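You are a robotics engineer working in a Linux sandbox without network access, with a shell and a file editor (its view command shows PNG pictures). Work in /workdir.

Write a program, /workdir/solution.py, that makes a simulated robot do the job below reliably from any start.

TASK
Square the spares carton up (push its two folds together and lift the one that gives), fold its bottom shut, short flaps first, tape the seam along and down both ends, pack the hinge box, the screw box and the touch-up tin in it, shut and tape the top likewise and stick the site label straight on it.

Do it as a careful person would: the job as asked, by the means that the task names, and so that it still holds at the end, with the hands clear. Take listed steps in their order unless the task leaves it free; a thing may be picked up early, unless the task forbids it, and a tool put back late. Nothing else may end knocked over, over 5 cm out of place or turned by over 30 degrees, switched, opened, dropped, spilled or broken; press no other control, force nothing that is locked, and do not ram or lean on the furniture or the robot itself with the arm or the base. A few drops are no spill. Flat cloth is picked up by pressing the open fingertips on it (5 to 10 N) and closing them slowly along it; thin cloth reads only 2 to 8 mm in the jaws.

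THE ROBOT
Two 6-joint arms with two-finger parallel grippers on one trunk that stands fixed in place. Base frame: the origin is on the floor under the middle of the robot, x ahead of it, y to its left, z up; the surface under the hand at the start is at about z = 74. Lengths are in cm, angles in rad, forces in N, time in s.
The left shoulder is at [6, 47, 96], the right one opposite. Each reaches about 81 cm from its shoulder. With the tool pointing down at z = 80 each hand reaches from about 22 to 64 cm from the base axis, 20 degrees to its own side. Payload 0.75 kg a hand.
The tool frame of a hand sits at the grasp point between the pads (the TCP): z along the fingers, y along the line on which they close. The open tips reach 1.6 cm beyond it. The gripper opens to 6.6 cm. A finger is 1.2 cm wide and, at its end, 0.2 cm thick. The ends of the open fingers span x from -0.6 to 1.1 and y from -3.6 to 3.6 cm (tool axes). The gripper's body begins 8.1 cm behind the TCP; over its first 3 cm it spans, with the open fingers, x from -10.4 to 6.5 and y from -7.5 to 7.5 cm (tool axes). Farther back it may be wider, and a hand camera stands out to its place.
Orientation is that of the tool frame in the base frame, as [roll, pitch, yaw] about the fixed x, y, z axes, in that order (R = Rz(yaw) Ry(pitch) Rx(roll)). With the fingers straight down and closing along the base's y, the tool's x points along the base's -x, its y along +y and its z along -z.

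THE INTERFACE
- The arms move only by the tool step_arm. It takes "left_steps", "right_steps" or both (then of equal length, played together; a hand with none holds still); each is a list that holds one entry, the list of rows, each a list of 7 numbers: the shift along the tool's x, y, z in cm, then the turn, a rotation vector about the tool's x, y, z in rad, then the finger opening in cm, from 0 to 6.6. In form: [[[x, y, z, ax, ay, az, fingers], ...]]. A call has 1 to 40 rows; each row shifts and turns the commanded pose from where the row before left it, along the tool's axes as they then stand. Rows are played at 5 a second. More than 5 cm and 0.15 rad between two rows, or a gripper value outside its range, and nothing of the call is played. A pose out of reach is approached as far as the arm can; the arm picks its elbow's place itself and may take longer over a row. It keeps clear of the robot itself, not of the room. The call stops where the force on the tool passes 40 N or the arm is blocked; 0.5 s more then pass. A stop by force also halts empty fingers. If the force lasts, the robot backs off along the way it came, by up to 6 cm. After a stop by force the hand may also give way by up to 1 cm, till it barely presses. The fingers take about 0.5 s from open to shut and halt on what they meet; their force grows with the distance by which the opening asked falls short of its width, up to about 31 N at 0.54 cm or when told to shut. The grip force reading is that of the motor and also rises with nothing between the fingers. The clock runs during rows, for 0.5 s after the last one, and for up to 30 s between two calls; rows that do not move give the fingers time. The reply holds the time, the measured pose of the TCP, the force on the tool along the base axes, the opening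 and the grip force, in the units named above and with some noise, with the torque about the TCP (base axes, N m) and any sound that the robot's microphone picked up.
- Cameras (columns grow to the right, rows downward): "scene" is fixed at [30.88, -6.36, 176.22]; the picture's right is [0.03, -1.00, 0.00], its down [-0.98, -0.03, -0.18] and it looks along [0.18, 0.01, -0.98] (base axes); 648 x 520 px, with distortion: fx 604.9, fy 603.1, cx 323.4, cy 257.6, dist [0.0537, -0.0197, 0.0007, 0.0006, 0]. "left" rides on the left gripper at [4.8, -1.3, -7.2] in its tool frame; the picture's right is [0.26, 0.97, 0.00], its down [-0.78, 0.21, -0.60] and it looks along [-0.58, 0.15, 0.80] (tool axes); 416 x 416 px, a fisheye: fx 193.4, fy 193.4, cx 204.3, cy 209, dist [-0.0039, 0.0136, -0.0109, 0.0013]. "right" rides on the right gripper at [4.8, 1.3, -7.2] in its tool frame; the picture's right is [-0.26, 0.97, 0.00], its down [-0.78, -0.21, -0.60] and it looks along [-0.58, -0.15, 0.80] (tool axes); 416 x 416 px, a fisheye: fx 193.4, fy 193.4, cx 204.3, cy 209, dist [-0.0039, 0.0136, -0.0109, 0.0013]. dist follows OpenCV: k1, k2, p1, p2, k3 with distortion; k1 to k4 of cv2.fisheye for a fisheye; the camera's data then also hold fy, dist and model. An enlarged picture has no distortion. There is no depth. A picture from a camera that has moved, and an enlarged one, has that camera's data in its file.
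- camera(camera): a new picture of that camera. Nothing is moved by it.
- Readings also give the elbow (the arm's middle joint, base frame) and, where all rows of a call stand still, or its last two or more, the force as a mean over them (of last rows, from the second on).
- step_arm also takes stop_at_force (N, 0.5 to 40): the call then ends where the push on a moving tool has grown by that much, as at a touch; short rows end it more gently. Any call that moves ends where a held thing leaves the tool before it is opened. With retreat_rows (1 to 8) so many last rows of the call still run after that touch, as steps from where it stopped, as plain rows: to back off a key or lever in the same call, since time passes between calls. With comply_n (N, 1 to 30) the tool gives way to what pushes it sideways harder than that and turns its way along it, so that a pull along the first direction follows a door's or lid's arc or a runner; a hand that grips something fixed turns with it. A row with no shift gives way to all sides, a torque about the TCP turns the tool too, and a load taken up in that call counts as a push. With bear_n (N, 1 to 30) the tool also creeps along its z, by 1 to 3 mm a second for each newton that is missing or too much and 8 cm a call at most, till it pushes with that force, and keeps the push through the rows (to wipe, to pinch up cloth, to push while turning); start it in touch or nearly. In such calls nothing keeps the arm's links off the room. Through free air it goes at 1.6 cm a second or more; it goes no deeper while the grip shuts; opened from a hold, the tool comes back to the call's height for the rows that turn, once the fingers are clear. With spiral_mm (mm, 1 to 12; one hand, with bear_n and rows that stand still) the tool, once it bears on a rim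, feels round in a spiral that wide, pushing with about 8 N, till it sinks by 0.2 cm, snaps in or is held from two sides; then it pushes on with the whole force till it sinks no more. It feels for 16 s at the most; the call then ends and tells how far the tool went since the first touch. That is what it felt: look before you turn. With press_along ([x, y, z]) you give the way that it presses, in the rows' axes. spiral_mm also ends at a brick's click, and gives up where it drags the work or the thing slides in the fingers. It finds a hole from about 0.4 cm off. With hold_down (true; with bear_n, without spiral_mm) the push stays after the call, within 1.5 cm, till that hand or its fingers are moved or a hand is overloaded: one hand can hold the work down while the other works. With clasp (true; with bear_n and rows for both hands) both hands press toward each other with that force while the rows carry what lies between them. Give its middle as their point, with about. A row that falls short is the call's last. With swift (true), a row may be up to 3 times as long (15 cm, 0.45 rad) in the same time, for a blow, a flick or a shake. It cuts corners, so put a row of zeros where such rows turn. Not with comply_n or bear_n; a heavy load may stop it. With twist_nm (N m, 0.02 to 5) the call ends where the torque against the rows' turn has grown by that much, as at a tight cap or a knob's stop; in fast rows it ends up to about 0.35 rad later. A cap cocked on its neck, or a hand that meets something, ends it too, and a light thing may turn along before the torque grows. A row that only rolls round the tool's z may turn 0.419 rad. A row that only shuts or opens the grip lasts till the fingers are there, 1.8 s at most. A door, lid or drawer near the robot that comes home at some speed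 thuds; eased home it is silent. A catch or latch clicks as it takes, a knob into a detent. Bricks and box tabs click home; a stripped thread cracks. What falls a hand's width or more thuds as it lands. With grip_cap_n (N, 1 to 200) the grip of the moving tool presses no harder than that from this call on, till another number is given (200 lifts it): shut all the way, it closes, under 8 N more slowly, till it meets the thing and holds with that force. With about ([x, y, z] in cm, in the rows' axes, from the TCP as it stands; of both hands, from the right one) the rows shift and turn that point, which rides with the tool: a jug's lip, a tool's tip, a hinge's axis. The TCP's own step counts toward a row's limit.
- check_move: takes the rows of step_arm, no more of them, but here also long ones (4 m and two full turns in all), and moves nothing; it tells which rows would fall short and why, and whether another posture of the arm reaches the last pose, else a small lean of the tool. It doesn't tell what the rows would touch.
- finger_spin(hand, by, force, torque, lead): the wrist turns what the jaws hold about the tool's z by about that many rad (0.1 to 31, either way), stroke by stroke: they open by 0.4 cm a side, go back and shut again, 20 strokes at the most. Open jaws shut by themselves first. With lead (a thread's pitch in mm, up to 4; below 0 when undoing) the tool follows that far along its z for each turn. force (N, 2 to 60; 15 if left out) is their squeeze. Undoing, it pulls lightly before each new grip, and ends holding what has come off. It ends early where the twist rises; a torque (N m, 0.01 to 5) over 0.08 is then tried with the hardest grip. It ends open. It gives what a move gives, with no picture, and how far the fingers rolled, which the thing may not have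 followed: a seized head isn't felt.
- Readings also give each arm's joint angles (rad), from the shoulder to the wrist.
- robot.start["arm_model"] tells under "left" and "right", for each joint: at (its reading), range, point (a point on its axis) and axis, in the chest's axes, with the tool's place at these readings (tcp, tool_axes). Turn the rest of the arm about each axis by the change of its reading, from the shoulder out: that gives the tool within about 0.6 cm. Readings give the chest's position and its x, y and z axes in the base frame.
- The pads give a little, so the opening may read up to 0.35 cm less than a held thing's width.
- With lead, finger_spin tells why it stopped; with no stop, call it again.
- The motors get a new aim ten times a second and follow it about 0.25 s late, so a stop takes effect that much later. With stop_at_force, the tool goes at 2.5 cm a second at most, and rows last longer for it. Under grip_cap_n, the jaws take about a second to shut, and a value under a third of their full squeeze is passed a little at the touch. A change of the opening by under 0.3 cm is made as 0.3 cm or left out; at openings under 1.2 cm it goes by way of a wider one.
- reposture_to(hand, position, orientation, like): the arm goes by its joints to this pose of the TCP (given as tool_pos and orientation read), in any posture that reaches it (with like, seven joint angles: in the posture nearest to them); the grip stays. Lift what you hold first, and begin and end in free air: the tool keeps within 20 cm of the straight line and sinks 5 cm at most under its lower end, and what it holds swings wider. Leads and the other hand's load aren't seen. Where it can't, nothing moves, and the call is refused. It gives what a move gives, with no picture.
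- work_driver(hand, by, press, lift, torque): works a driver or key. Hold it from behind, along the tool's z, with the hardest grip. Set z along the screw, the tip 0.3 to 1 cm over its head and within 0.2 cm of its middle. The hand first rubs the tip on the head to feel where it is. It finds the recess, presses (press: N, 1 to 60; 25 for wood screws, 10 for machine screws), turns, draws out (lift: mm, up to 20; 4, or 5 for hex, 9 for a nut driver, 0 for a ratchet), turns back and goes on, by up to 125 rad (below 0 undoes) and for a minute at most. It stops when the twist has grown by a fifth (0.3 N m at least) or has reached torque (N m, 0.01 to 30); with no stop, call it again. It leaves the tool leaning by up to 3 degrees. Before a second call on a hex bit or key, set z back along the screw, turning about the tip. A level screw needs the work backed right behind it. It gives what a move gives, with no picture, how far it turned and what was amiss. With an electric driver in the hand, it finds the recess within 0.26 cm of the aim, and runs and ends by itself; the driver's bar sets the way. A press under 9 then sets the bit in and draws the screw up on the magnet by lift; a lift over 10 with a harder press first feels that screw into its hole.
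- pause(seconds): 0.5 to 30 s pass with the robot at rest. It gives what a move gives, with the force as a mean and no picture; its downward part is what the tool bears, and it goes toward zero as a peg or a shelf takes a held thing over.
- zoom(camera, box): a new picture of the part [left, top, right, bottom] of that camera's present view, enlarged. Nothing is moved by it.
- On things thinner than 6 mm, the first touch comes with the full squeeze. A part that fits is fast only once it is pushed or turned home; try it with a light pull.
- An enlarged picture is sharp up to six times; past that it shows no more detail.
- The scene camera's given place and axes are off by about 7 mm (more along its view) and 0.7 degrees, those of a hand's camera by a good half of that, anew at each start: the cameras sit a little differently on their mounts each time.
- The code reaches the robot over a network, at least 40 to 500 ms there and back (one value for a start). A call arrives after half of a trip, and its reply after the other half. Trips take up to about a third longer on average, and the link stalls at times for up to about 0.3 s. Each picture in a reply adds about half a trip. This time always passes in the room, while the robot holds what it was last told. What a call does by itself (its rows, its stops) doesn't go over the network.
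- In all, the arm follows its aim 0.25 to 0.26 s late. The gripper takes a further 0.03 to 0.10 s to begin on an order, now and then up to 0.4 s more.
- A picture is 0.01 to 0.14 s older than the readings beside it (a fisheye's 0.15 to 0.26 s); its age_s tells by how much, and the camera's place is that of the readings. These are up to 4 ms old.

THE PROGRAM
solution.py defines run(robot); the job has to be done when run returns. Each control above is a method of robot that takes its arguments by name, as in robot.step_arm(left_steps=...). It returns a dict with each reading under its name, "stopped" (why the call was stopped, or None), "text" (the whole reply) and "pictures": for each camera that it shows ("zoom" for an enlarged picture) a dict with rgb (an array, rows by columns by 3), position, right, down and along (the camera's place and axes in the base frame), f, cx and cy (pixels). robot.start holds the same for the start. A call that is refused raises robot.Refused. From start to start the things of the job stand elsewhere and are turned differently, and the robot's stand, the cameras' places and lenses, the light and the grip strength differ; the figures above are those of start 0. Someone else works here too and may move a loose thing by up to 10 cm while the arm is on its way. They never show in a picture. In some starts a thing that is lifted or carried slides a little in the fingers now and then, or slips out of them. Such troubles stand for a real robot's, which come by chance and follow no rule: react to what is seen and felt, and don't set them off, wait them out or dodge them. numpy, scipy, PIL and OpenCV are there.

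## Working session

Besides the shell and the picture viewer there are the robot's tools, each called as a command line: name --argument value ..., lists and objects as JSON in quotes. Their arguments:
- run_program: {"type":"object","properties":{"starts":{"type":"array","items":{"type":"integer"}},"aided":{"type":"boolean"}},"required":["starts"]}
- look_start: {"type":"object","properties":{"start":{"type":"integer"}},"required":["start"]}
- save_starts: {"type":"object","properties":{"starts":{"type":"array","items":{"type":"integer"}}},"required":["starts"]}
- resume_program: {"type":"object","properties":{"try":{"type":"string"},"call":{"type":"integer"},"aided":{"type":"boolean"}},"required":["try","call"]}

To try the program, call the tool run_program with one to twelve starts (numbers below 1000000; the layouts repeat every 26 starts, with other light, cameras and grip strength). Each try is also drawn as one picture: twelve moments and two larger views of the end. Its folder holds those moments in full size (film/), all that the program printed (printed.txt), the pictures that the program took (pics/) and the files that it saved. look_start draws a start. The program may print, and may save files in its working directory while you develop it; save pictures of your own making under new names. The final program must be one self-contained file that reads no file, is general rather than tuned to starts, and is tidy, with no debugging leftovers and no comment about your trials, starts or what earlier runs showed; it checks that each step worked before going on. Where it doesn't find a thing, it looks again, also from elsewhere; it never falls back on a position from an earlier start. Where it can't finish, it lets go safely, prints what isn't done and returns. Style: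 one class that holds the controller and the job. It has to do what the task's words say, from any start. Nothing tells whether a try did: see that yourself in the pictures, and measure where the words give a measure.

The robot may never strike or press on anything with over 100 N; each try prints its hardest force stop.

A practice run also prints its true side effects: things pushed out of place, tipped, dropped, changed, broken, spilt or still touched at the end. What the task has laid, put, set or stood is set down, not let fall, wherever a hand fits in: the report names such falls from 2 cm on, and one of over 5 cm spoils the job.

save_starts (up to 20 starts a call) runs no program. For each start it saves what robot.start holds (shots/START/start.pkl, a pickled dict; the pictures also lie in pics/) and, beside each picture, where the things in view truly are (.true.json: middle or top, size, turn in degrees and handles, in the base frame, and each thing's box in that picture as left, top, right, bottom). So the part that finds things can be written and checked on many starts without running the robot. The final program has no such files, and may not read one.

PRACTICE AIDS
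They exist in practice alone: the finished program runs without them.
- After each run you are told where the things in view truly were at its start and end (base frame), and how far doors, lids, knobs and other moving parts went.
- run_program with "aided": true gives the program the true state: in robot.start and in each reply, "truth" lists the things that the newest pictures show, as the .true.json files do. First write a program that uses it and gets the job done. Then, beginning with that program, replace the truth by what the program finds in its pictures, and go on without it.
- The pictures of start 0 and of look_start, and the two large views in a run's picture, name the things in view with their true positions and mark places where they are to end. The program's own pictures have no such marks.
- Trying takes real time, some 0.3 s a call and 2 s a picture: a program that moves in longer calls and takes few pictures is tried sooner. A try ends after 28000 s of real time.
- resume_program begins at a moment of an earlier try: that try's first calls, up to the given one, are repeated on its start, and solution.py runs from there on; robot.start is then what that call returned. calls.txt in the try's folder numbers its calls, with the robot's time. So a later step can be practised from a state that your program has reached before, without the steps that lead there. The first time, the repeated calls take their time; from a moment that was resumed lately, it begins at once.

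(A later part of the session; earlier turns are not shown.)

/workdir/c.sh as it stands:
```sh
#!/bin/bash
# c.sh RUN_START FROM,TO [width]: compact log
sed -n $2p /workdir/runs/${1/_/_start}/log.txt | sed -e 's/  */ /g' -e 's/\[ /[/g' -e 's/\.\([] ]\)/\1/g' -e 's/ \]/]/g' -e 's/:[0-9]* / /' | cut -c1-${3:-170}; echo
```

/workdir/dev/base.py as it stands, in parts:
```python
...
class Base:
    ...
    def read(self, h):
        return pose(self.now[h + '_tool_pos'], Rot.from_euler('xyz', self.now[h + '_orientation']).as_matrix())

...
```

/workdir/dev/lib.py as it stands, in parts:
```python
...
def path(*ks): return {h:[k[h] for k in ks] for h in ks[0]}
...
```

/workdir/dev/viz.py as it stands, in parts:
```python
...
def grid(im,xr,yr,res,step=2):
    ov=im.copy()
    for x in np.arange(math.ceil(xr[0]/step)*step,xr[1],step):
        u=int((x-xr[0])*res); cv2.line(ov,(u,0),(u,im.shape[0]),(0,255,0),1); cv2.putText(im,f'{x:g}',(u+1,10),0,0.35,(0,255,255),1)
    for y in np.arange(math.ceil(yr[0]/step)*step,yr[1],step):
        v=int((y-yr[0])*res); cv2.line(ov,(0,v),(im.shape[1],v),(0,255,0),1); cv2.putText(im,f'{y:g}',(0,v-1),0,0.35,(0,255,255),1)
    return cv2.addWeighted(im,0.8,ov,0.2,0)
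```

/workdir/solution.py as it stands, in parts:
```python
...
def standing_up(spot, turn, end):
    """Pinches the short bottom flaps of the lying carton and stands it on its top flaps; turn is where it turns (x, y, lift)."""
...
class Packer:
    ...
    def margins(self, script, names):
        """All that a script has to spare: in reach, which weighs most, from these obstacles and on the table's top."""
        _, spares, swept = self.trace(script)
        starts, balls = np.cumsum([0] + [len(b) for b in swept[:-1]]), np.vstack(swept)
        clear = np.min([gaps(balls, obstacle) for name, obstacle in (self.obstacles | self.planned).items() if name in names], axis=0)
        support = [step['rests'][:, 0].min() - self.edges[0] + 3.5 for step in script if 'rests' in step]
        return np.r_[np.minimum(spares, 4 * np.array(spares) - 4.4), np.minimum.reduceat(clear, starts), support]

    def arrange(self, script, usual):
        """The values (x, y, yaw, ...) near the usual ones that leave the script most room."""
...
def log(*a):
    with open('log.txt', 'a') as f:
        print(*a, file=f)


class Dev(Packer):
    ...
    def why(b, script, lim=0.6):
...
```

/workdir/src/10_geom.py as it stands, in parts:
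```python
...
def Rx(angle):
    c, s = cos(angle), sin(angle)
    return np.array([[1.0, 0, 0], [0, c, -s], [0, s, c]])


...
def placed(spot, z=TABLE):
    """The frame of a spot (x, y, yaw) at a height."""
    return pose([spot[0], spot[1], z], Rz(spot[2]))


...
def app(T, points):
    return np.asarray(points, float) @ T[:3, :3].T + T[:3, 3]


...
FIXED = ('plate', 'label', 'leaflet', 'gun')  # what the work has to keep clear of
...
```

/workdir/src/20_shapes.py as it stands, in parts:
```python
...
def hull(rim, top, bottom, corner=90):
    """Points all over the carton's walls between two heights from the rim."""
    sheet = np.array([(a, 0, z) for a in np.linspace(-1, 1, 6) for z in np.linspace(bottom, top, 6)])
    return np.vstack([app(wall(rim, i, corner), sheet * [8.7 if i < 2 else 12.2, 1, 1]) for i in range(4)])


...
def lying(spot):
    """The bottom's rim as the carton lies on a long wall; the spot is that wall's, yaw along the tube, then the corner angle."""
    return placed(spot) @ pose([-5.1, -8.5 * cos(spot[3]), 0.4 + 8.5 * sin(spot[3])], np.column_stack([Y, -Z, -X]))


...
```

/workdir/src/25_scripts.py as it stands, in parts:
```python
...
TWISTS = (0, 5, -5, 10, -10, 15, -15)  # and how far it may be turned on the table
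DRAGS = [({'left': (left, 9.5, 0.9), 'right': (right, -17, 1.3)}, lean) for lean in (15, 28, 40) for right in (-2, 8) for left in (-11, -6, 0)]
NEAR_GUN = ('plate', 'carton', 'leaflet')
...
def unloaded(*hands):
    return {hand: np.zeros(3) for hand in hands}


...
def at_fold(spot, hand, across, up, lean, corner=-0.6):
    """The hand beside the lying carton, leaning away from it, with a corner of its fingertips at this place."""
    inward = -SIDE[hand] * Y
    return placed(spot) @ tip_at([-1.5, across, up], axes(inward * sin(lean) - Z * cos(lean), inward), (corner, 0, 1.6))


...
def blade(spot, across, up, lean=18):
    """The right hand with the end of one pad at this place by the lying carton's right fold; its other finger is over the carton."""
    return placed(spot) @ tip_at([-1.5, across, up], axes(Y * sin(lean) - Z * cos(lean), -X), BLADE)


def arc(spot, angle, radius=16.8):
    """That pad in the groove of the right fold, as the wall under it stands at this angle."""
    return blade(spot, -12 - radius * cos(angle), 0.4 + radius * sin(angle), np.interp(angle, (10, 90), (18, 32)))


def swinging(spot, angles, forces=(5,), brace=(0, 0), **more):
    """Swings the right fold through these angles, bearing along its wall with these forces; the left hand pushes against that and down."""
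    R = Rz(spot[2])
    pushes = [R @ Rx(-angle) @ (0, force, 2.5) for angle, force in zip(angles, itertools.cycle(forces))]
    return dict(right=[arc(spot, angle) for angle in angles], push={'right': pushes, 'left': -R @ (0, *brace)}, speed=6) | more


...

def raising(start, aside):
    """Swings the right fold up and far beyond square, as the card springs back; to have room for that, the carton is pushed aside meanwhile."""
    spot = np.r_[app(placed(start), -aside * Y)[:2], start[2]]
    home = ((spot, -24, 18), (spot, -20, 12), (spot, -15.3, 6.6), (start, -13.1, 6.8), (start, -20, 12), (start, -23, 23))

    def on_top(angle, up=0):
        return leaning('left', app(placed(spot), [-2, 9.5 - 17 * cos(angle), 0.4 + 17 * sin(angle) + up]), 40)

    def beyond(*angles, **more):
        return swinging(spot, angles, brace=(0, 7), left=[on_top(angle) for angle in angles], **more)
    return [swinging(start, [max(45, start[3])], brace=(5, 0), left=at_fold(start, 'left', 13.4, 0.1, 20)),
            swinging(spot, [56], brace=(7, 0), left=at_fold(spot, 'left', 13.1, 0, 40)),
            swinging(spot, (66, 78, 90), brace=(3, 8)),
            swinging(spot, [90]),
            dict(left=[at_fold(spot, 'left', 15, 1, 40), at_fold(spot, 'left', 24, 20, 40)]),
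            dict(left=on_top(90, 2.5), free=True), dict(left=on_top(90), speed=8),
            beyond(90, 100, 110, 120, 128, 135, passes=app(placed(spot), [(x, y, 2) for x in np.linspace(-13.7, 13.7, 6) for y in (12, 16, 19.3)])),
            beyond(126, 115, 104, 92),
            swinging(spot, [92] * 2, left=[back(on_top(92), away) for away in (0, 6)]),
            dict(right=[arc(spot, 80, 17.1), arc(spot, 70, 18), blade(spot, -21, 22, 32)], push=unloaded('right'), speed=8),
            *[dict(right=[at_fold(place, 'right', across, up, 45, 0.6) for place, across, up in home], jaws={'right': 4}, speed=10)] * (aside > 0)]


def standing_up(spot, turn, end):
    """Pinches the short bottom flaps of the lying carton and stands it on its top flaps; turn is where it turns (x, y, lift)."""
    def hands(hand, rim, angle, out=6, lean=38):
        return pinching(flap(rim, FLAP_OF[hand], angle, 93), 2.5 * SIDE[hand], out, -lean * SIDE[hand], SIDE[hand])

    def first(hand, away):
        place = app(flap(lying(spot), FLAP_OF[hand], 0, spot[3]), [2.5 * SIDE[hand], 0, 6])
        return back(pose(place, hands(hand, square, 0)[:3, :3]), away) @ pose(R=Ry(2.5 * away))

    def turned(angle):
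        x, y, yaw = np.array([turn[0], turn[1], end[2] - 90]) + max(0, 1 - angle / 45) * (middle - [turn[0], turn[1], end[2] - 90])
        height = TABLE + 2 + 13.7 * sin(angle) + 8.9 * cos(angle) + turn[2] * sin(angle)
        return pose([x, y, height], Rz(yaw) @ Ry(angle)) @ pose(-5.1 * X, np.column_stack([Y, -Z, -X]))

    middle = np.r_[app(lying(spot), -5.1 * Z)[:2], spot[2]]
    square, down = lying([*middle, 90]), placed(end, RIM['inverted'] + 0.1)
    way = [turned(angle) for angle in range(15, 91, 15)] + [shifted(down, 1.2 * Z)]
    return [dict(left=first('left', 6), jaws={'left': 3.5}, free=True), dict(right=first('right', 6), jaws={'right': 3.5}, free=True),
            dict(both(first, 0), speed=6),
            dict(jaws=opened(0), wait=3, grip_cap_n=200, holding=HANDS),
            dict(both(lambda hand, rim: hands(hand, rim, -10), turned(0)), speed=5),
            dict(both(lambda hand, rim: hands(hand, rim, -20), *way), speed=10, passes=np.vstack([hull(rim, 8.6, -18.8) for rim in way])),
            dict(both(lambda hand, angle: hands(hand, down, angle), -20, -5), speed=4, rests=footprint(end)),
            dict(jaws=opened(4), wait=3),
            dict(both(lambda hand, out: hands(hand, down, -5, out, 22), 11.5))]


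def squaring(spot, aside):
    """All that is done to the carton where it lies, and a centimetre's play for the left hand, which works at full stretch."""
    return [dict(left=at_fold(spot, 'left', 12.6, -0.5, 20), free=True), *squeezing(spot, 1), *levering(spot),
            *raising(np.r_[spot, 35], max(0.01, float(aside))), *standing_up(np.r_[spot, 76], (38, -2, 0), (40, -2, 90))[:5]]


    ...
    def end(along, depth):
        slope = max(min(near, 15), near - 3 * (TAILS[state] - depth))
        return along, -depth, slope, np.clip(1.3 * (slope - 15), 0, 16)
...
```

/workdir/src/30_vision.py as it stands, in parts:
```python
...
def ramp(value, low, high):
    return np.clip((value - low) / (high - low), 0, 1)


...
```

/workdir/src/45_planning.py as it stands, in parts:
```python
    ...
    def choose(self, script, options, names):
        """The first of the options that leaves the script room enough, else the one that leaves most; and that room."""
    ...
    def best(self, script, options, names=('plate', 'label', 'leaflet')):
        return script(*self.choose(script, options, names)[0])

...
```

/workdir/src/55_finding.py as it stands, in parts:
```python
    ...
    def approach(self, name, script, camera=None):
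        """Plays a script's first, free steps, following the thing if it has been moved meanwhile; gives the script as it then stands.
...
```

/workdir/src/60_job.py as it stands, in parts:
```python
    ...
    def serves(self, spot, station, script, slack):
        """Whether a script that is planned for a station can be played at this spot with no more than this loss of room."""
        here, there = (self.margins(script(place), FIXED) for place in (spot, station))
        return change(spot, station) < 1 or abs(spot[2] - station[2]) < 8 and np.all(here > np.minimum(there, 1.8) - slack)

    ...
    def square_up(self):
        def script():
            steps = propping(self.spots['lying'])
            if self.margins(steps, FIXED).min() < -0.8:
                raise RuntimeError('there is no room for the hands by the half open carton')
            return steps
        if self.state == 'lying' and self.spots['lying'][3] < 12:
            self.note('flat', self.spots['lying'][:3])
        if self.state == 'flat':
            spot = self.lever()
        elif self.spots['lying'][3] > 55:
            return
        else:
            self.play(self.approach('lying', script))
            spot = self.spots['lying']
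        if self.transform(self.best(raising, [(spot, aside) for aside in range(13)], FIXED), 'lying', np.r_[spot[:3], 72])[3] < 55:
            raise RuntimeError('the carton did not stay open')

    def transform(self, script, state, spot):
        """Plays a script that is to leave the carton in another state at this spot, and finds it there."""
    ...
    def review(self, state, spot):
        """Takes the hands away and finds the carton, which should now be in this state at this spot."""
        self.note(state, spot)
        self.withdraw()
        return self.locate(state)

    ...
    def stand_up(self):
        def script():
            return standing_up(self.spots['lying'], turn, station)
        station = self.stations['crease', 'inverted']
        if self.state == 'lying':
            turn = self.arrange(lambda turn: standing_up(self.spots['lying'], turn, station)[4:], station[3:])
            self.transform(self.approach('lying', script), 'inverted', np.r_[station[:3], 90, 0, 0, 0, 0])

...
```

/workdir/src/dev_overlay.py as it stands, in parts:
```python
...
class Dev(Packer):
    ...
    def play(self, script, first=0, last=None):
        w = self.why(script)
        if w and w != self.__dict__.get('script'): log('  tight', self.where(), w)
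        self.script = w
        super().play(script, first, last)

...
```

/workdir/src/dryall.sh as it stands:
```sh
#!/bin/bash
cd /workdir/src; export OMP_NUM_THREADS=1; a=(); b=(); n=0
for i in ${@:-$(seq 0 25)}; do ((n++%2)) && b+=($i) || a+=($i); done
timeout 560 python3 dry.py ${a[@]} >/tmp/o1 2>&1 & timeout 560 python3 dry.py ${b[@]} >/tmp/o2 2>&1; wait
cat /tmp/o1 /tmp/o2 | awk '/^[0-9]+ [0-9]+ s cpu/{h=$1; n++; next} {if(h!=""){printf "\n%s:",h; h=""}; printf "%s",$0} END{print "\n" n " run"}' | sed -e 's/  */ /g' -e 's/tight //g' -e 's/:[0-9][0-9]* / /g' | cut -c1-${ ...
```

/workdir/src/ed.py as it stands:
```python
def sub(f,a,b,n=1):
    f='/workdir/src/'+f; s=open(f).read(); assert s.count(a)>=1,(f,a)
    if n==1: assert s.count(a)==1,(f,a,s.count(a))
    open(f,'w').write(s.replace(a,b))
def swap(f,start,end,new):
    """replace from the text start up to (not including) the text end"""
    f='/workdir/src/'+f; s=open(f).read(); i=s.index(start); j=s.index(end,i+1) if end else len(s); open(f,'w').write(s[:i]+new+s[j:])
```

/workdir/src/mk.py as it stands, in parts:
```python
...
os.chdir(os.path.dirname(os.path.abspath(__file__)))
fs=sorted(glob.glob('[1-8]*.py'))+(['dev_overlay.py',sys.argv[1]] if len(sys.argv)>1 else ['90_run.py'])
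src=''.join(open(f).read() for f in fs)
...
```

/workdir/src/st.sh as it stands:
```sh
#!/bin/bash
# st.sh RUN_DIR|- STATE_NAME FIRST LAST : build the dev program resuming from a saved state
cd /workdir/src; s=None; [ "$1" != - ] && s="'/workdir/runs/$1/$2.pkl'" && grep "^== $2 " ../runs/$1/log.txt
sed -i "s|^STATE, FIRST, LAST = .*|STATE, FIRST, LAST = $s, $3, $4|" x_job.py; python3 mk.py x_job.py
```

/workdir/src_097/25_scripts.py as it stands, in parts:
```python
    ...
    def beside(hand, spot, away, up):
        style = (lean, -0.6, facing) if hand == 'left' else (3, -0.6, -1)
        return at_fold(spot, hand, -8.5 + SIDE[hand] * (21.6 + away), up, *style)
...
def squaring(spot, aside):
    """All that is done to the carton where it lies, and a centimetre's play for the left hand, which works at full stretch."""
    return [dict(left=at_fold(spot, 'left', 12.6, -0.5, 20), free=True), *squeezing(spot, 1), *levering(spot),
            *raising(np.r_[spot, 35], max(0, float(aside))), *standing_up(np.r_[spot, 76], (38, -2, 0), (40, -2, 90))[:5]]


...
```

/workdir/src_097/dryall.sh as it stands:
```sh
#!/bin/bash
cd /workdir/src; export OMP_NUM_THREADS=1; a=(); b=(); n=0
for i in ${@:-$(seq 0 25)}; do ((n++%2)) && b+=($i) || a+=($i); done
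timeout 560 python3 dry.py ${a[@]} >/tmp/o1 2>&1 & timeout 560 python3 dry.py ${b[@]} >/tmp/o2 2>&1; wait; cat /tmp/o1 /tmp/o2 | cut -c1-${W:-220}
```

```bash
cd /workdir && grep -h -o "'square': array([^)]*)" runs/098_start{75,38,71}/log.txt; ./c.sh 098_75 104,126 150 | cut -c1-150; ./c.sh 098_38 92,156 150 | grep -v let_go | cut -c1-150
```

```text
'square': array([ 43.49, -19.44,   0.85,   5.05])
'square': array([ 44.5 , -14.38,   7.12,   1.09])
'square': array([ 42.86, -14.83,   0.14,   5.55])
 find flat share [0.97] [43 -19 2.7] true [52.2 -27.4 -36]
[121] lever L p[40.9 -5.4 76.8] e[-0 0.2 0.1] F[2 -2 2] w3.99 R p[42.9 -47.1 77.7] e[0 0 0.2] F[2 -1 2] w6.58
[122] lever L p[40.8 -5.2 75.5] e[-0.1 0.3 -0.2] F[-2 4 19] w3.92 R p[42.6 -47.2 76.6] e[-0.2 -0.1 0] F[-3 -2 25] w6.47
[123] lever R p[42.7 -46.2 78.7] e[-0.1 -0 0.2] F[5 -1 -3] w6.58
[124] lever R p[42.6 -46 77.6] e[-0.2 0.1 -0.1] F[2 -1 2] w6.58
[125] lever R p[42.7 -45 77.5] e[-0 -0.1 -0.1] F[2 -2 1] w6.58
[126] lever L p[40.8 -5.2 75.6] e[-0.1 0.4 -0.1] F[-9 21 22] w3.88 R p[42.6 -44.7 77.5] e[-0.1 0.2 -0] F[2 -15 4] w6.61
[127] lever L p[40.8 -5.2 75.6] e[-0.1 0.4 -0.1] F[-12 23 23] w3.88 R p[42.6 -42.3 87] e[-0 0 0.3] F[1 -4 -4] w6.61
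[128] transform L p[41 -5.6 75.7] e[0.1 0.1 -0.1] F[-3 9 0] w3.99 R p[42.4 -40.5 89.4] e[-0.1 0.1 0.3] F[0 -3 -2] w6.61
[129] transform L p[41.5 -11.3 75.5] e[0.3 0.2 -0.1] F[-8 15 5] w3.99 R p[42.6 -44.1 91.5] e[-0.1 0.1 0.2] F[-0 -4 0] w6.61
[130] transform L p[41.6 -11.4 75.4] e[0.4 0.1 -0.2] F[-7 12 12] w4.03 R p[42.2 -35.2 94.6] e[-0.1 -0.1 0.3] F[5 -2 4] w6.58
[131] transform L p[41.6 -11.4 75.5] e[0.4 0.1 -0.2] F[-4 7 4] w4.03 R p[42.2 -35.2 94.6] e[-0.1 -0 0.3] F[6 -2 4] w6.58
[132] transform L p[40.9 -0.4 95.8] e[0.3 0.1 0.2] F[7 -6 -0] w3.99
[133] transform L p[41 -14.8 95.2] e[0.4 0.3 -0.3] F[-8 13 -2] w3.99
[134] transform L p[40.7 -15.2 93.6] e[0.1 -0.1 0.6] F[8 -13 0] w3.99
[135] transform L p[39.5 -3.4 88.3] e[-0.5 -0.2 0.3] F[4 -7 3] w3.99 R p[41.9 -24.7 89] e[0.2 -1.4 -0.4] F[-5 -6 9] w6.54
[136] transform L p[40.9 -14 91.8] e[0.4 0.6 -1.2] F[-5 12 2] w4.03 R p[41.7 -34.6 93.8] e[-0.6 -0.1 -0.5] F[0 -0 -4] w6.58
[137] transform L p[38.6 -11.1 98] e[-0.1 0 0.4] F[6 -12 0] w3.99 R p[41.7 -34.6 93.8] e[-0.6 -0.1 -0.5] F[1 0 -3] w6.58
[138] transform R p[42.6 -44.3 99.3] e[-0.1 -0.2 0.2] F[-0 1 -4] w6.58
 NOTE 139 stopped in row 18 (right hand) the force on the tool passed its limit at 50 N (the readings are from after the stop); the commanded pose is 
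[139] transform R p[42.9 -49.8 91.3] e[0 0 0] F[-1 1 -1] w3.99
TROUBLE a move ended early stopped in row 18 (right hand): the force on the tool passed its limit at 50 N (the readings are from after the stop); the 
 T bbf=0 fbf=0 lbf=0 rbf=-0 btf=0 ltf=0 rtf=-0 bw=106 lw=74 rw=74 | inside [39.7, -31.6, 82.8] y-88.0 tNone | spares [44.1, -31.5, 74.2] y-88.0 t0

[104] lever L p[41.4 -0.7 76.3] e[-0.3 0.3 -0.4] F[-3 5 3] w4.0 R p[46 -42.3 77.5] e[-0.1 0 -0.1] F[2 1 2] w6.55
[105] lever L p[41.6 -0.7 75.7] e[-0.1 0.2 -0] F[-11 13 20] w3.91 R p[45.9 -42.5 76.5] e[-0.2 -0.2 -0] F[-2 -0 16] w6.5
[106] lever R p[45.9 -41.4 78.7] e[-0.1 0.1 0.3] F[5 0 -3] w6.55
[107] lever R p[45.8 -41.2 77.6] e[-0.1 0.1 -0.1] F[1 0 2] w6.55
[108] lever R p[45.7 -40.4 77.3] e[-0.2 -0.2 -0.2] F[-0 -1 2] w6.57
[109] lever L p[41.6 -0.7 75.7] e[-0.1 0.3 -0] F[-9 19 20] w3.89 R p[45.7 -40.2 77.3] e[-0.2 0 -0.2] F[-0 -14 4] w6.59
[110] lever L p[41.6 -0.7 75.7] e[-0.1 0.2 -0] F[-8 14 20] w3.89 R p[45.6 -37.4 87.1] e[0 0.2 0.3] F[2 -4 -4] w6.59
[111] transform L p[42.1 -1.2 76] e[0.4 -0.1 0.2] F[-5 11 2] w4.0 R p[45.5 -36 89.5] e[0.1 -0.1 0.4] F[1 -5 -2] w6.59
[112] transform L p[42.7 -5.9 75.9] e[0.5 -0 0.3] F[2 5 0] w4.0 R p[45.8 -38.4 91.6] e[0.1 0.1 0.4] F[1 -5 0] w6.59
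[113] transform L p[42.5 -5.8 75.5] e[0.3 0 -0.1] F[-1 3 9] w4.02 R p[44.7 -29.4 94.5] e[-0.1 0 0.2] F[-4 -3 1] w6.55
[114] transform L p[42.5 -5.8 75.5] e[0.3 0.1 -0.1] F[0 -1 1] w4.02 R p[44.7 -29.4 94.5] e[-0 0 0.2] F[-5 -2 1] w6.55
[115] transform L p[41.5 5.4 96.2] e[0.4 0.4 0.6] F[6 -4 -2] w4.0
[116] transform L p[42.2 -9.4 96] e[0.4 0.1 0.5] F[-2 4 0] w4.0
[117] transform L p[41.9 -9.4 92.8] e[0 0.2 -0.2] F[1 -1 2] w4.0
[118] transform L p[40.2 3.1 87.1] e[-0.3 0.7 -1] F[5 -6 -3] w4.0 R p[43.5 -18.4 88.7] e[0.1 -0.8 -0.7] F[-5 -2 1] w6.55
[119] transform L p[41.5 -8.4 91.3] e[-0.3 0.6 -1.7] F[-5 8 0] w4.0 R p[44.2 -28.7 93.9] e[-0.5 0.1 -0.4] F[5 2 -2] w6.55
[120] transform L p[39.6 -5.6 97.6] e[-0.1 0.1 0] F[5 -7 -0] w4.0 R p[44.2 -28.7 93.9] e[-0.5 0.1 -0.4] F[6 2 -2] w6.55
[121] transform R p[45.7 -38.6 99.2] e[0 -0.3 0.1] F[0 1 -4] w6.55
[122] transform R p[45.7 -39.1 97.9] e[-0 -0.2 0.2] F[-0 0 -4] w3.95
[123] transform L p[31.1 42.5 111.3] e[-0.1 0.2 -0.1] F[4 -1 2] w4.0
[124] transform R p[31.1 -42.1 111.2] e[-0.1 -0.2 -0] F[3 0 4] w3.95
 identify lying [('flat', np.float64(0.44)), ('flat', np.float64(0.44)), ('lying', np.float64(0.47)), ('lying', np.float64(0.47)), ('lying', np.float6
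TROUBLE the carton did not stay open [('square_up', 1853)]
 T bbf=0 rbf=-0 btf=0 bw=161 | inside [41.1, -14.0, 82.8] y-85.0 tNone
 identify lying [('lying', np.float64(0.92)), ('lying', np.float64(0.92)), ('lying', np.float64(0.54)), ('lying', np.float64(0.53))] [45.1 -14 4.2 18.
[136] square_up L p[42.6 0.3 81.4] e[0.1 -0.1 -0.3] F[-4 5 2] w3.96
[137] square_up R p[45.5 -43.2 83.5] e[-0.3 0.2 -0.2] F[-3 1 2] w6.55
 find lying share [0.96] [45.1 -14 4.1 18.8] true [45.1 -14 7 18.9]
[141] square_up L p[43.1 -0.7 76] e[0.4 0.1 0.2] F[-5 7 6] w3.98 R p[45.9 -40.5 82.7] e[0.3 0.1 0] F[1 1 2] w6.55
[142] square_up L p[43.1 -0.8 75.7] e[0.4 -0 -0] F[-5 11 12] w3.96 R p[45.6 -39.7 82] e[0.1 -0.2 0.1] F[1 -10 4] w6.59
[143] transform L p[43.1 -0.8 75.7] e[0.4 -0 -0.1] F[-4 9 -0] w3.98 R p[45.3 -35.4 89.6] e[0.1 0.1 0.5] F[-0 -4 1] w6.58
[144] transform L p[43.6 -7.6 75.7] e[0.4 -0.1 0.1] F[-2 7 2] w3.98 R p[45.5 -39.9 91.8] e[-0 0.3 0.6] F[0 -3 2] w6.57
[145] transform L p[43.4 -7.6 75.5] e[0.3 -0.2 -0.1] F[-3 6 9] w3.98 R p[44.8 -31.1 94.6] e[-0.1 0.1 0.3] F[-5 -2 -0] w6.57
[146] transform L p[43.4 -7.6 75.5] e[0.3 -0.1 -0.1] F[-4 3 3] w3.98 R p[44.8 -31 94.6] e[-0.1 0.1 0.3] F[-6 -2 -0] w6.57
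[147] transform L p[42.6 3.8 95.9] e[0.3 0.4 0.3] F[5 -4 -1] w3.96
[148] transform L p[42.9 -11 95.3] e[0.2 0.1 -0.2] F[-6 10 -1] w3.96
[149] transform L p[42.6 -11.1 92.8] e[-0.1 0 -0.2] F[-1 1 1] w3.96
[150] transform L p[41.5 1.4 87.1] e[-0.2 0.6 -0.9] F[4 -6 -3] w3.96 R p[44 -20 88.7] e[-0.1 -0.7 -0.7] F[-6 -3 0] w6.55
[151] transform L p[42.4 -10.3 91.3] e[-0.2 0.3 -1.7] F[-5 8 -2] w3.96 R p[44.3 -30.3 94] e[-0.5 0.2 -0.3] F[6 2 -0] w6.55
[152] transform L p[40.4 -7.2 97.8] e[-0.1 0.2 0.2] F[6 -9 1] w3.96 R p[44.3 -30.3 94] e[-0.6 0.2 -0.3] F[3 1 -1] w6.55
[153] transform R p[45.5 -40.2 99.2] e[-0 -0.1 0.1] F[1 1 -3] w6.55
[154] transform R p[45.4 -38.7 98] e[-0 -0.1 0.3] F[0 1 -3] w3.95
[155] transform L p[31.2 42.7 110.9] e[-0 0.5 -0.5] F[4 -1 2] w3.96
[156] transform R p[31 -42 111.2] e[-0.2 -0.1 0] F[4 0 2] w3.95
 find lying share [0.53 0.45] [44.4 -13.6 3.4 69.8] true [44 -7.9 5 25.6]
 identify lying [('lying', np.float64(0.53)), ('lying', np.float64(0.45))] [44.4 -13.6 3.4 69.8] true [44 -7.9 5 25.6]
 T bbf=-0 rbf=1 btf=0 bw=154 | spares [44.0, -7.9, 78.0] y-85.0 t19 | inside [39.8, -11.1, 86.2] y-85.0 tNone
== 4 call 160 t 416
#### 4 stand_up t=416 cpu=39 mem=217
[161] stand_up L p[29 -4 83.5] e[0.6 0.2 -0.3] F[-2 7 2] w3.46
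[162] stand_up R p[29.9 -28.8 83.5] e[0.1 -0.3 -0.1] F[-2 -2 2] w3.44
 find lying share [0.21 0.55] [42.8 -10.8 4.1 69.6] true [44.1 -7.9 5 25.6]
[166] stand_up L p[30.9 42.3 111.1] e[-0.3 0 -0.3] F[4 -0 2] w3.46
[167] stand_up R p[31.2 -41.8 111.1] e[0 0.1 -0.1] F[-0 0 -4] w3.44
 find lying share [0.46 0.46] [44.4 -13.2 2.9 68.9] true [44.1 -7.9 5 25.6]
[170] stand_up L p[28.8 -3.5 83.3] e[0.3 0.3 -0.5] F[-1 6 2] w3.46
[171] stand_up R p[29.9 -28.6 83.6] e[0.2 -0.4 0] F[-1 1 2] w3.44
[172] transform L p[30.8 -4.9 80.1] e[-2.4 -1.1 0] F[-9 7 4] w3.43 R p[34.7 -27.9 80.1] e[0.2 0.3 0.2] F[-2 -2 3] w3.44
[173] transform L p[30.8 -5.1 80.1] e[-2.4 -1.3 0.1] F[-6 5 3] w0.0 R p[34.7 -27.8 80.1] e[0.3 0.3 0.2] F[-2 -3 4] w0.0
```

```bash
cd /workdir && ./c.sh 098_71 84,91 150 | grep -v let_go | cut -c1-150; ./c.sh 098_71 128,150 250 | sed -e 's/\[(.*)\]//' | cut -c1-170
```

```text
[92] bring_flat L p[29.7 -6.4 81] e[-0.2 0 -0.6] F[-4 9 1] w0.0
[93] bring_flat R p[31.7 -34.4 81.8] e[0.2 -0.4 -0.1] F[1 0 3] w0.0
 find flat share [0.97] [37.8 -18.4 -15.8] true [37.4 -18.5 -16]
[97] bring_flat L p[29.9 -6.2 76.5] e[0 0.2 -0.1] F[-1 3 16] w0.0 R p[31.4 -34 77.1] e[-0.2 0.1 0.1] F[-2 -2 25] w0.0
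 NOTE 98 stopped in row 3 (right hand) the force on the tool passed its limit at 42 N (the readings are from after the stop); the commanded pose is no
[98] bring_flat L p[30 -6.1 76.5] e[0 0 0] F[1 0 3] w0.0 R p[31.9 -33.9 77.1] e[0 0 0] F[4 2 1] w0.03
TROUBLE a move ended early stopped in row 3 (right hand): the force on the tool passed its limit at 42 N (the readings are from after the stop); the c
 T bbf=0 fbf=-0 lbf=0 btf=0 ftf=0 ltf=-0 bw=178 lw=2 | spares [37.9, -18.2, 74.2] y-104.0 t0 | inside [33.6, -17.1, 82.8] y-104.0 tNone

[142] transform L p[40.3 -8.7 91.7] e[-0 0.7 -1.3] F[-5 8 2] w4.02 R p[41 -29.3 93.9] e[-0.3 0.1 -0.3] F[6 1 -2] w6.59
[143] transform L p[38.1 -6.1 97.6] e[-0.3 0 -0] F[5 -7 -1] w4.0 R p[41 -29.3 94] e[-0.3 0.1 -0.3] F[5 1 -1] w6.59
[144] transform R p[41.5 -39.2 99.1] e[0.1 -0.2 -0] F[0 0 -2] w6.59
[145] transform R p[41.6 -39.6 97.8] e[0.2 -0.1 0.1] F[0 0 -4] w4.0
[146] transform L p[30.8 42.4 110.5] e[-0.4 0.2 -0.4] F[4 -1 2] w4.0
[147] transform R p[31.2 -42.2 111.3] e[-0.1 -0.2 -0] F[1 -0 -3] w4.0
 identify lying  [44.1 -16.8 -0.4 77.5] true [43.
 T bbf=0 fbf=0 rbf=0 btf=0 rtf=-0 bw=103 rw=77 | spares [43.6, -16.8, 74.2] y-90.0 t0
== 4 call 149 t 366
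#### 4 stand_up t=366 cpu=40 mem=219
[150] stand_up L p[29.7 -5 83.3] e[0.9 0.6 -0.7] F[-2 6 2] w3.51
[151] stand_up R p[29.1 -30.2 83.9] e[0.4 -0.2 0] F[0 1 3] w3.51
 find lying share [0.86] [43.9 -16.9 -0.7 77.9] true [43.6 -16.8 0 77.1]
[155] transform L p[33.2 -6.1 80.4] e[-0.3 -0.2 0.1] F[-1 8 3] w3.51 R p[33.3 -29.8 80.3] e[-0 0.5 0.1] F[-1 -2 3] w3.51
[156] transform L p[33.6 -5.9 80.4] e[0.1 -0 0.1] F[-2 11 3] w0.27 R p[33.5 -29.9 80.4] e[0.1 0.4 0.1] F[-0 -2 3] w0.27
[157] transform L p[33.4 -5.6 82.6] e[-0.2 -0.1 0.3] F[1 -8 -5] w0.27 R p[33.3 -31.7 82.7] e[-0.1 0.3 0.2] F[2 2 -5] w0.27
[158] transform L p[32.5 10.4 101.7] e[-1.5 -1.4 2.3] F[1 -6 13] w0.59 R p[36 -18.3 100.1] e[1.9 -1.6 0.7] F[-6 -13 13] w0.46
[159] transform L p[32.7 9 102] e[-1.4 -1.3 3.5] F[-17 8 24] w0.38 R p[35.7 -16.4 99] e[1.7 -1.2 0.5] F[-6 -10 7] w0.43
[160] transform L p[32.8 9.2 101.9] e[-1.3 -1 3.4] F[-15 9 24] w4.0 R p[35.7 -16.6 98.9] e[1.6 -1.4 0.4] F[-2 -10 7] w4.05
[161] transform L p[33.5 10.6 104.3] e[-0.6 -0.1 0.3] F[8 -8 3] w4.0 R p[33.8 -15.6 103.9] e[-0.3 0.1 -0.1] F[6 4 0] w4.05
[162] transform L p[31 42.3 110.9] e[-0.2 0.1 0.1] F[3 -2 3] w4.0
[163] transform R p[31.2 -41.9 111.1] e[-0.1 0.1 -0.2] F[3 1 2] w4.05
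 find inverted FAILED share [0.29 0.14] [36.6 -2.3 89.7 90 0 0 0 0] true [36.3 0.3 103 80.4 -14.6 -3 0.3 0]
```

View /workdir/runs/098_start71/film.png

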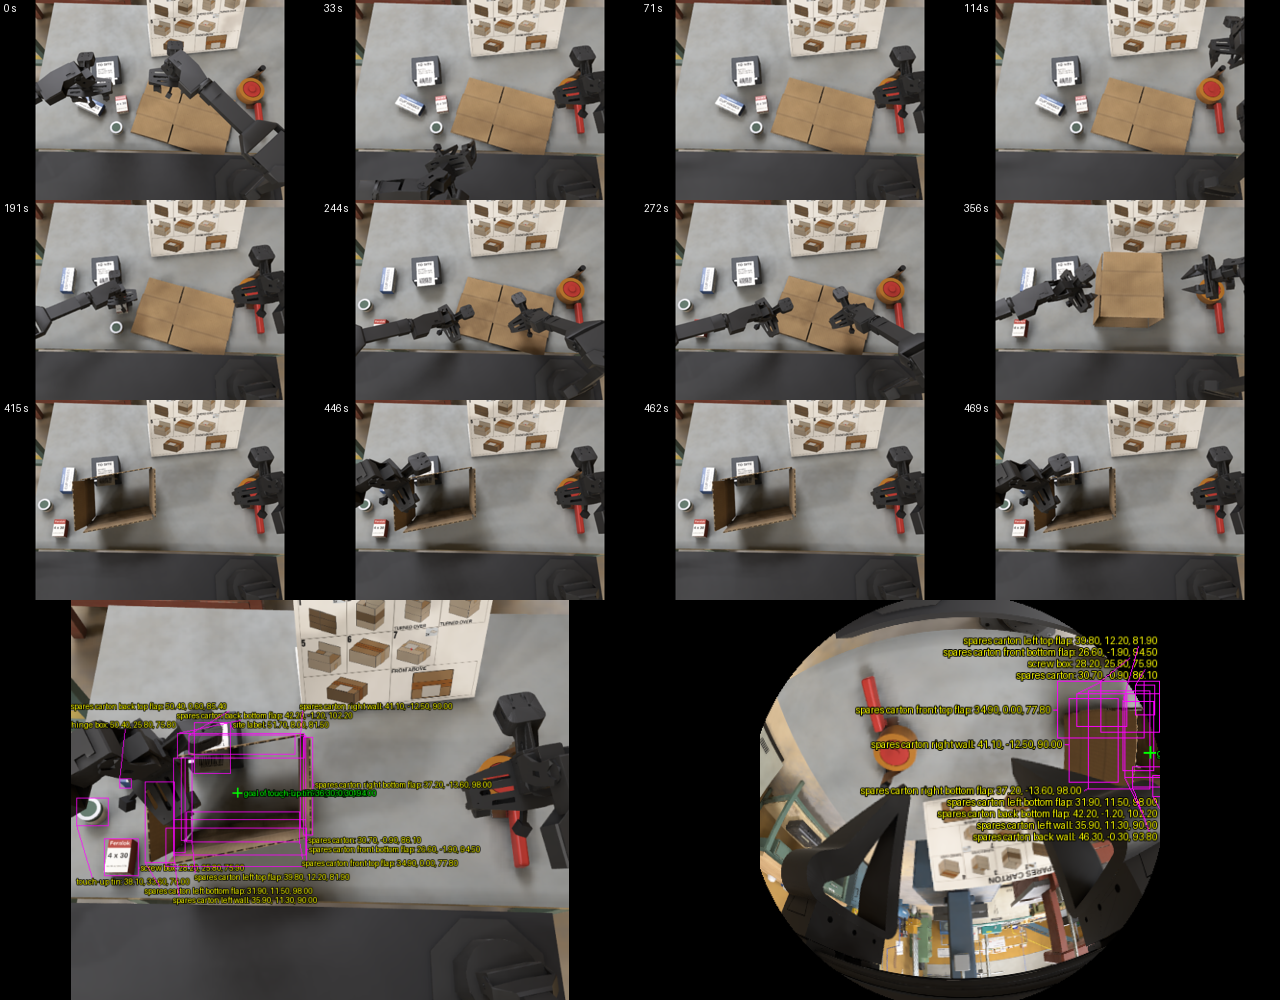

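```bash
cd /workdir && cat > /tmp/t2.py <<'EOF'
import sys,glob,os,re; sys.path.insert(0,'/workdir')
import solution as S, numpy as np
for d in sorted(glob.glob('runs/09[78]_start*')):
    if not os.path.exists(d+'/4.pkl'): continue
    b=S.Dev(None,d+'/4.pkl'); st=b.stations['crease','inverted']; sp=b.spots['lying']
    turn=b.arrange(lambda t:S.standing_up(sp,t,st)[4:],st[3:]); s=S.standing_up(sp,turn,st)
    L=open(d+'/log.txt').read().split('#### 4 ')[-1]; m=re.search(r'identify inverted.* true (\[.*?\])',L)
    e=re.findall(r'transform.* L p.* e(\[.*?\]) .* R p.* e(\[.*?\]) ',L)
    print(d[5:],st[:3].round(1),turn.round(1),b.why(s,1.8),'|',m and re.sub(' +',' ',m.group(1))[:22],*[re.sub(' +',' ',x) for x in (e[3] if len(e)>3 else ())])
EOF
python3 /tmp/t2.py | cut -c1-220
```

```text
097_start38 [39.  -2.  86.2] [36.9 -0.9  3.3] r5sing=1.1 | [39.4 -1.8 89. 84.6 -3 [-0.4 -0.5 -0. ] [-0.1 0.1 -0.3]
097_start52 [39. -2. 90.] [38. -2.  1.] r5sing=1.4 | [38.8 -2.7 91. 90.5 -4 [-0.4 -0.1 -0.2] [-0.1 0.2 -0.4]
097_start57 [39.1 -3.9 89.9] [35.8 -1.3  7.9] r5sing=1.0 | [39.1 -4.1 92. 91.2 -5 [-0.6 -0.1 -0.2] [ 0. 0.1 -0.3]
097_start68 [38.8 -2.  88.9] [36.7 -5.7  1. ] r5sing=1.5 | [38.8 -2.5 89. 93. -4. [-0.2 -0.1 -0. ] [-0.1 0. -0.3]
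097_start71 [35.4 -5.6 88.9] [33.4 -6.7  2.7] r2plate#18=-0.6 r5sing=1.8 | [35.1 -6.1 89. 91.3 -5 [-0.4 -0.5 0.1] [ 0.1 -0.1 -0.2]
097_start73 [39.  -2.  90.1] [36.1 -2.6  2.4] r5sing=1.4 | [38.8 -2.4 90. 92.3 -5 [-0.1 -0.2 -0.1] [ 0.1 0.1 -0.5]
097_start89 [39. -2. 90.] [38. -2.  1.] r5sing=1.3 | [38.6 -2.9 91. 91.7 -5 [-0.1 -0.2 -0.2] [ 0.2 -0. -0.3]
098_start28 [39. -2. 90.] [38. -2.  1.] l5sing=1.7 | [38.8 -2.2 93. 88.8 -3 [-0.1 -0.4 -0.2] [-0.2 0.4 -0.2]
098_start38 [38.6 -1.6 84.6] [36.8 -0.7  2.7] r5sing=1.2 | None [-2.5 -1.4 -0.2] [0.1 0.1 0. ]
098_start41 [39. -2. 90.] [38. -2.  1.] l5sing=1.3 | [39.3 -2.8 91. 90.2 -3 [-0. -0.2 -0.2] [ 0.1 0.2 -0.2]
098_start52 [39. -2. 90.] [38. -2.  1.] r5sing=1.3 | [38.4 -2.9 92. 89.1 -4 [-0.2 -0.3 -0.1] [-0.2 0.1 -0.1]
098_start60 [38.8 -2.6 90. ] [37.  -2.9  1.4] r5sing=1.7 | [38.9 -3.2 92. 90.7 -4 [-0.2 -0.2 -0.1] [ 0.1 0.1 -0.2]
098_start71 [36.6 -2.3 89.7] [37.1 -5.9  2. ] r5sing=1.2 | None [-1.5 -1.4 2.3] [ 1.9 -1.6 0.7]
098_start73 [39.  -2.  90.5] [35.7 -2.5  2.5] r5sing=1.4 | [38.8 -2.5 92. 90.5 -4 [-0.3 -0.3 -0.1] [ 0.3 0.2 -0.3]
098_start75 [39.3 -6.2 92.7] [ 33.4 -21.9  -8.5] l0reach=-7.1 l0j2=-2.3 l2reach=-7.6 l2j2=-5.0 l4reach=-4.6 l4j2=-4.3 l5reach=0.2 l5j2=0.5 l6reach=1.5 l8reach=1.8 r1sing=0.8 r5sing=1.6 r5j6=-11.1 r6j6=-16.3 r8j6=-16.9 | 
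```

```bash
cd /workdir/src && cat > /tmp/e6.py <<'EOF'
from ed import *
swap('25_scripts.py','def arc(','def swinging(','''def arc(spot, angle, radius=16.8):
    """That pad at the right fold, as the wall under it stands at this angle. On a steep wall it lies outside, and the other finger on top."""
    steep = ramp(angle, 45, 78)
    _, across, up = Rx(-angle) @ [0, steep * np.interp(angle, (78, 135), (0.35, 1.05)) - radius, -0.4 * steep]
    return blade(spot, across - 12, up + 0.4, np.interp(angle, (10, 45, 78), (18, 20, 8.7)))


''')
swap('25_scripts.py','def raising(','def standing_up(','''def beside(spot, aside):
    return np.r_[app(placed(spot), -aside * Y)[:2], spot[2:]]


def raising(start, aside):
    """Swings the right fold up and far beyond square, as the card springs back; to have room for that, the carton is pushed aside meanwhile."""
    spot = beside(start, aside)
    return [swinging(start, [max(45, start[3])], brace=(5, 0), left=at_fold(start, 'left', 13.4, 0.1, 20)),
            swinging(spot, [56], brace=(7, 0), left=at_fold(spot, 'left', 13.1, 0, 40)),
            swinging(spot, (66, 78, 90), (5, 6, 10), (3, 8)),
            swinging(spot, [90], [10]),
            dict(left=[at_fold(spot, 'left', 15, 1, 40), at_fold(spot, 'left', 30, 19, 30)]),
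            swinging(spot, (100, 110, 120, 128, 136), (10, 8, 6, 5, 4), passes=hull(lying([*spot[:3], 135]), 8.6, -18.8, 135)),
            swinging(spot, (126, 115, 104, 92, 82), [3]),
            dict(right=[arc(spot, 80, 17.5), arc(spot, 74, 24)], push=unloaded('right'), speed=8)]


def shoving(start, end):
    """Pushes the lying carton across with the spread fingers of one hand."""
    hand = 'right' if end[1] > start[1] else 'left'

    def against(spot, away=0):
        return at_fold(spot, hand, -14.3 - away, 7.5, 50, 0.6) if hand == 'right' else at_fold(spot, hand, 11.7 + away, 3, 40, 0.6)
    return [{hand: against(start, 3), 'jaws': {hand: 6}, 'free': True}, {hand: [against(start), against(end), against(end, 3)], 'speed': 7}]


''')
sub('25_scripts.py',"""            *raising(np.r_[spot, 35], max(0, float(aside))), *standing_up(np.r_[spot, 76], (38, -2, 0), (40, -2, 90))[:5]]""",
"""            *raising(np.r_[spot, 35], aside), *shoving(beside(spot, aside + 0.01), spot), *gripping(spot)]""")
sub('25_scripts.py',"def squaring(spot, aside):\n",'''def gripping(spot):
    """The start of standing the carton up, which depends only on where it lies."""
    return standing_up(np.r_[spot[:3], 76], (38, -2, 0), (40, -2, 90))[:5]


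def squaring(spot, aside):
''')
sub('25_scripts.py','''which works at full stretch."""\n''','''which works at full stretch."""\n    aside = max(0, aside)\n''')
sub('25_scripts.py',"passes=np.vstack([hull(rim, 8.6, -18.8) for rim in way])),","passes=np.vstack([hull(rim, 8.6, -18.8, 84) for rim in way])),")
sub('25_scripts.py',"for angle in range(15, 91, 15)]","for angle in range(10, 91, 10)]")
sub('25_scripts.py',"for right in (-2, 8)","for right in (6, -2)")
sub('20_shapes.py',"for a in np.linspace(-1, 1, 6) for z in np.linspace(bottom, top, 6)])","for a in np.linspace(-1, 1, 13) for z in np.linspace(bottom, top, 13)])")
sub('20_shapes.py',"sheet = np.array([(a, 0, z) for a in np.linspace(-1, 1, 13) for z in np.linspace(bottom, top, 13)])","sheet = grid(np.linspace(-1, 1, 13), np.linspace(bottom, top, 13), 0).reshape(-1, 3)[:, [0, 2, 1]]")
sub('60_job.py',"""        if self.transform(self.best(raising, [(spot, aside) for aside in range(13)], FIXED), 'lying', np.r_[spot[:3], 72])[3] < 55:""",
"""        aside = self.choose(squaring, [(spot[:3], aside) for aside in range(13)], FIXED)[0][1]
        if self.transform(raising(spot, aside), 'lying', np.r_[beside(spot, aside)[:3], 75])[3] < 55:""")
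sub('60_job.py',"""        station = self.stations['crease', 'inverted']
        if self.state == 'lying':
""","""        home, station = self.stations['square'][:3], self.stations['crease', 'inverted']
        if self.state == 'lying':
            for slack in (0.5, 0.8, 1.1):
                if abs(self.spots['lying'][1] - home[1]) < 1.5 or self.serves(self.spots['lying'], home, gripping, slack):
                    break
                self.play(self.approach('lying', lambda: shoving(self.spots['lying'], home)))
                self.review('lying', np.r_[home, self.spots['lying'][3]])
""")
sub('60_job.py',"tries=4","tries=5")
sub('dev_overlay.py',"tries=4","tries=5")
EOF
PYTHONPATH=. python3 /tmp/e6.py && ./st.sh - - 0 99;  ./dryall.sh; for i in 12 19 23 21 10; do grep -m1 -o "'square.*'flip" /tmp/dry/$i/log.txt; done
```

```text
11: tape r26plate#24=-0.5
19: lever l2label#9=-0.3 l3label#9=-0.3 r2gun#9=-0.3 r3gun#9=-0.7 transform l0label#9=-0.1
23: transform c7label=-0.2
26 run
'square': array([ 44.51, -15.14,   1.75,   2.12]), ('crease', 'inverted'): array([39.  , -2.  , 89.81, 37.96, -1.96,  1.04]), 'flip
'square': array([ 42.86, -15.14,  -0.24,   9.  ]), ('crease', 'inverted'): array([35.01, -5.99, 89.48, 36.33, -5.  ,  1.4 ]), 'flip
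'square': array([ 43.12, -18.83,  -0.05,   5.47]), ('crease', 'inverted'): array([38.91, -3.04, 92.22, 32.71, -4.03,  1.01]), 'flip
'square': array([ 43.83, -14.85,  -0.32,   4.87]), ('crease', 'inverted'): array([39.  , -2.  , 90.94, 36.2 , -2.  ,  1.21]), 'flip
'square': array([ 43.74, -10.03,  -3.12,   4.64]), ('crease', 'inverted'): array([39.  , -2.  , 90.  , 38.  , -2.  ,  2.98]), 'flipTraceback (most recent call last):
  File "/tmp/e6.py", line 37, in <module>
    sub('25_scripts.py',"""            *raising(np.r_[spot, 35], max(0, float(aside))), *standing_up(np.r_[spot, 76], (38, -2, 0), (40, -2, 90))[:5]]""",
    ~~~^^^^^^^^^^^^^^^^^^^^^^^^^^^^^^^^^^^^^^^^^^^^^^^^^^^^^^^^^^^^^^^^^^^^^^^^^^^^^^^^^^^^^^^^^^^^^^^^^^^^^^^^^^^^^^^^^^^^^^^^^^^^^^^^^^^^^^^^^^^^^^^^^^
    """            *raising(np.r_[spot, 35], aside), *shoving(beside(spot, aside + 0.01), spot), *gripping(spot)]""")
    ^^^^^^^^^^^^^^^^^^^^^^^^^^^^^^^^^^^^^^^^^^^^^^^^^^^^^^^^^^^^^^^^^^^^^^^^^^^^^^^^^^^^^^^^^^^^^^^^^^^^^^^^^^^^^^^^^
  File "/workdir/src/ed.py", line 2, in sub
    f='/workdir/src/'+f; s=open(f).read(); assert s.count(a)>=1,(f,a)
                                                  ^^^^^^^^^^^^^
AssertionError: ('/workdir/src/25_scripts.py', '            *raising(np.r_[spot, 35], max(0, float(aside))), *standing_up(np.r_[spot, 76], (38, -2, 0), (40, -2, 90))[:5]]')
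```

```bash
cd /workdir/src && grep -c "def shoving\|def beside" 25_scripts.py && python3 - <<'EOF'
s=open('/tmp/e6.py').read()
i=s.index("sub('25_scripts.py',\"\"\"            *raising(")
open('/tmp/e7.py','w').write('from ed import *\n'+s[i:].replace('max(0, float(aside))','max(0.01, float(aside))'))
EOF
PYTHONPATH=. python3 /tmp/e7.py && ./st.sh - - 0 99 && ./dryall.sh && for i in 12 19 23 21 10; do grep -m1 -o "'square.*'flip" /tmp/dry/$i/log.txt; done
```

```text
2

11: tape r26plate#24=-0.5
19: stand_up r5j5=-2.4 r6j5=-1.5 r8j6=-1.0 c5plate=-3.2 rest6=-7.6 TROUBLE the work is out of reach [('stand_up', 1899), ('approach', 1624)] FAILED repeatedly
26 run
'square': array([ 43.5 , -10.38,   3.25,  -1.19]), ('crease', 'inverted'): array([39.  , -2.  , 90.13, 37.7 , -2.16,  1.09]), 'flip
'square': array([ 44.75, -14.17,  15.8 ,   9.48]), ('crease', 'inverted'): array([ 17.87, -16.89, 130.63,  26.53, -12.4 , -13.08]), 'flip
'square': array([ 43.38, -19.36,   1.86,   5.7 ]), ('crease', 'inverted'): array([ 38.8 ,   6.23,  82.12,  31.73, -10.74,   1.43]), 'flip
'square': array([ 43.89, -15.16,  -1.41,   4.63]), ('crease', 'inverted'): array([39.  , -2.  , 93.9 , 33.12, -2.6 ,  2.75]), 'flip
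'square': array([ 43.79, -10.02,  -3.3 ,   4.58]), ('crease', 'inverted'): array([39.  , -2.  , 90.71, 37.09, -2.  ,  1.58]), 'flip
```

```bash
cd /workdir && cat > /tmp/t2.py <<'EOF'
import sys; sys.path.insert(0,'/workdir')
import solution as S, numpy as np
b=S.Dev(None,'/tmp/dry/19/2.pkl'); print(b.spots, b.edges); at=b.stations
for g in S.GOODS: b.obstacles.pop(g)
for sq in (at['square'], [42.9,-15,0,9]):
    print(sq, b.why(S.squaring(np.array(sq[:3]),sq[3]),1.5))
    for v in ([39,-2,90,38,-2,1],[35,-6,89,35,-7,2],[35,-6,89,33,-10,2],[35,-6,89,35,-12,3]):
        v=np.array(v,float); s=S.standing_up(np.r_[sq[:3],76],v[3:],v[:3])[4:]; s[0]=dict(s[0])
        m=b.margins(s,S.FIXED); print('   ',v,np.sort(m)[:6].round(1),np.argsort(m)[:6],len(m))
EOF
python3 /tmp/t2.py | cut -c1-330
```

```text
{'hinge box': array([  38.9,   14.6, -115. ]), 'screw box': array([39.3,  0.7, 11. ]), 'tin': array([ 28.7,   2.1, 103. ]), 'gun': array([ 43. , -56.9,   0. ]), 'label': array([51.7,  8. ,  8. ]), 'flat': array([ 37.33, -18.54, -16.  ]), 'leaflet': array([ 68. , -33.8,   8. ])} (20.7, np.float64(40.0))
[ 44.75 -14.17  15.8    9.48] l22j2=1.4 r21sing=1.3
    [39. -2. 90. 38. -2.  1.] [-80.  -77.3 -65.3 -64.3 -57.6 -57.4] [27 26 18 19 20 23] 58
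    [35. -6. 89. 35. -7.  2.] [-76.7 -69.8 -64.8 -63.3 -54.9 -53.2] [27 26 18 19 20 17] 58
    [ 35.  -6.  89.  33. -10.   2.] [-76.7 -69.8 -62.6 -60.9 -51.5 -49.7] [27 26 18 19 20 17] 58
    [ 35.  -6.  89.  35. -12.   3.] [-76.7 -69.8 -50.5 -50.1 -46.5 -44.6] [27 26 18 19 24 25] 58
[42.9, -15, 0, 9] l3label#9=-0.4 l4label#9=-0.4 l10label#9=-0.2 r3gun#9=-0.3 r4gun#9=-0.8
    [39. -2. 90. 38. -2.  1.] [-2.1  1.3  1.5  2.2  2.4  3. ] [56 28 42  0 14 15] 58
    [35. -6. 89. 35. -7.  2.] [0.3 1.3 1.5 2.2 2.4 2.9] [56 28 42  0 14 15] 58
    [ 35.  -6.  89.  33. -10.   2.] [1.3 1.5 2.2 2.4 2.4 2.8] [28 42  0 14 56 15] 58
    [ 35.  -6.  89.  35. -12.   3.] [1.3 1.5 1.7 2.2 2.3 2.4] [28 42  9  0 15 14] 58
```

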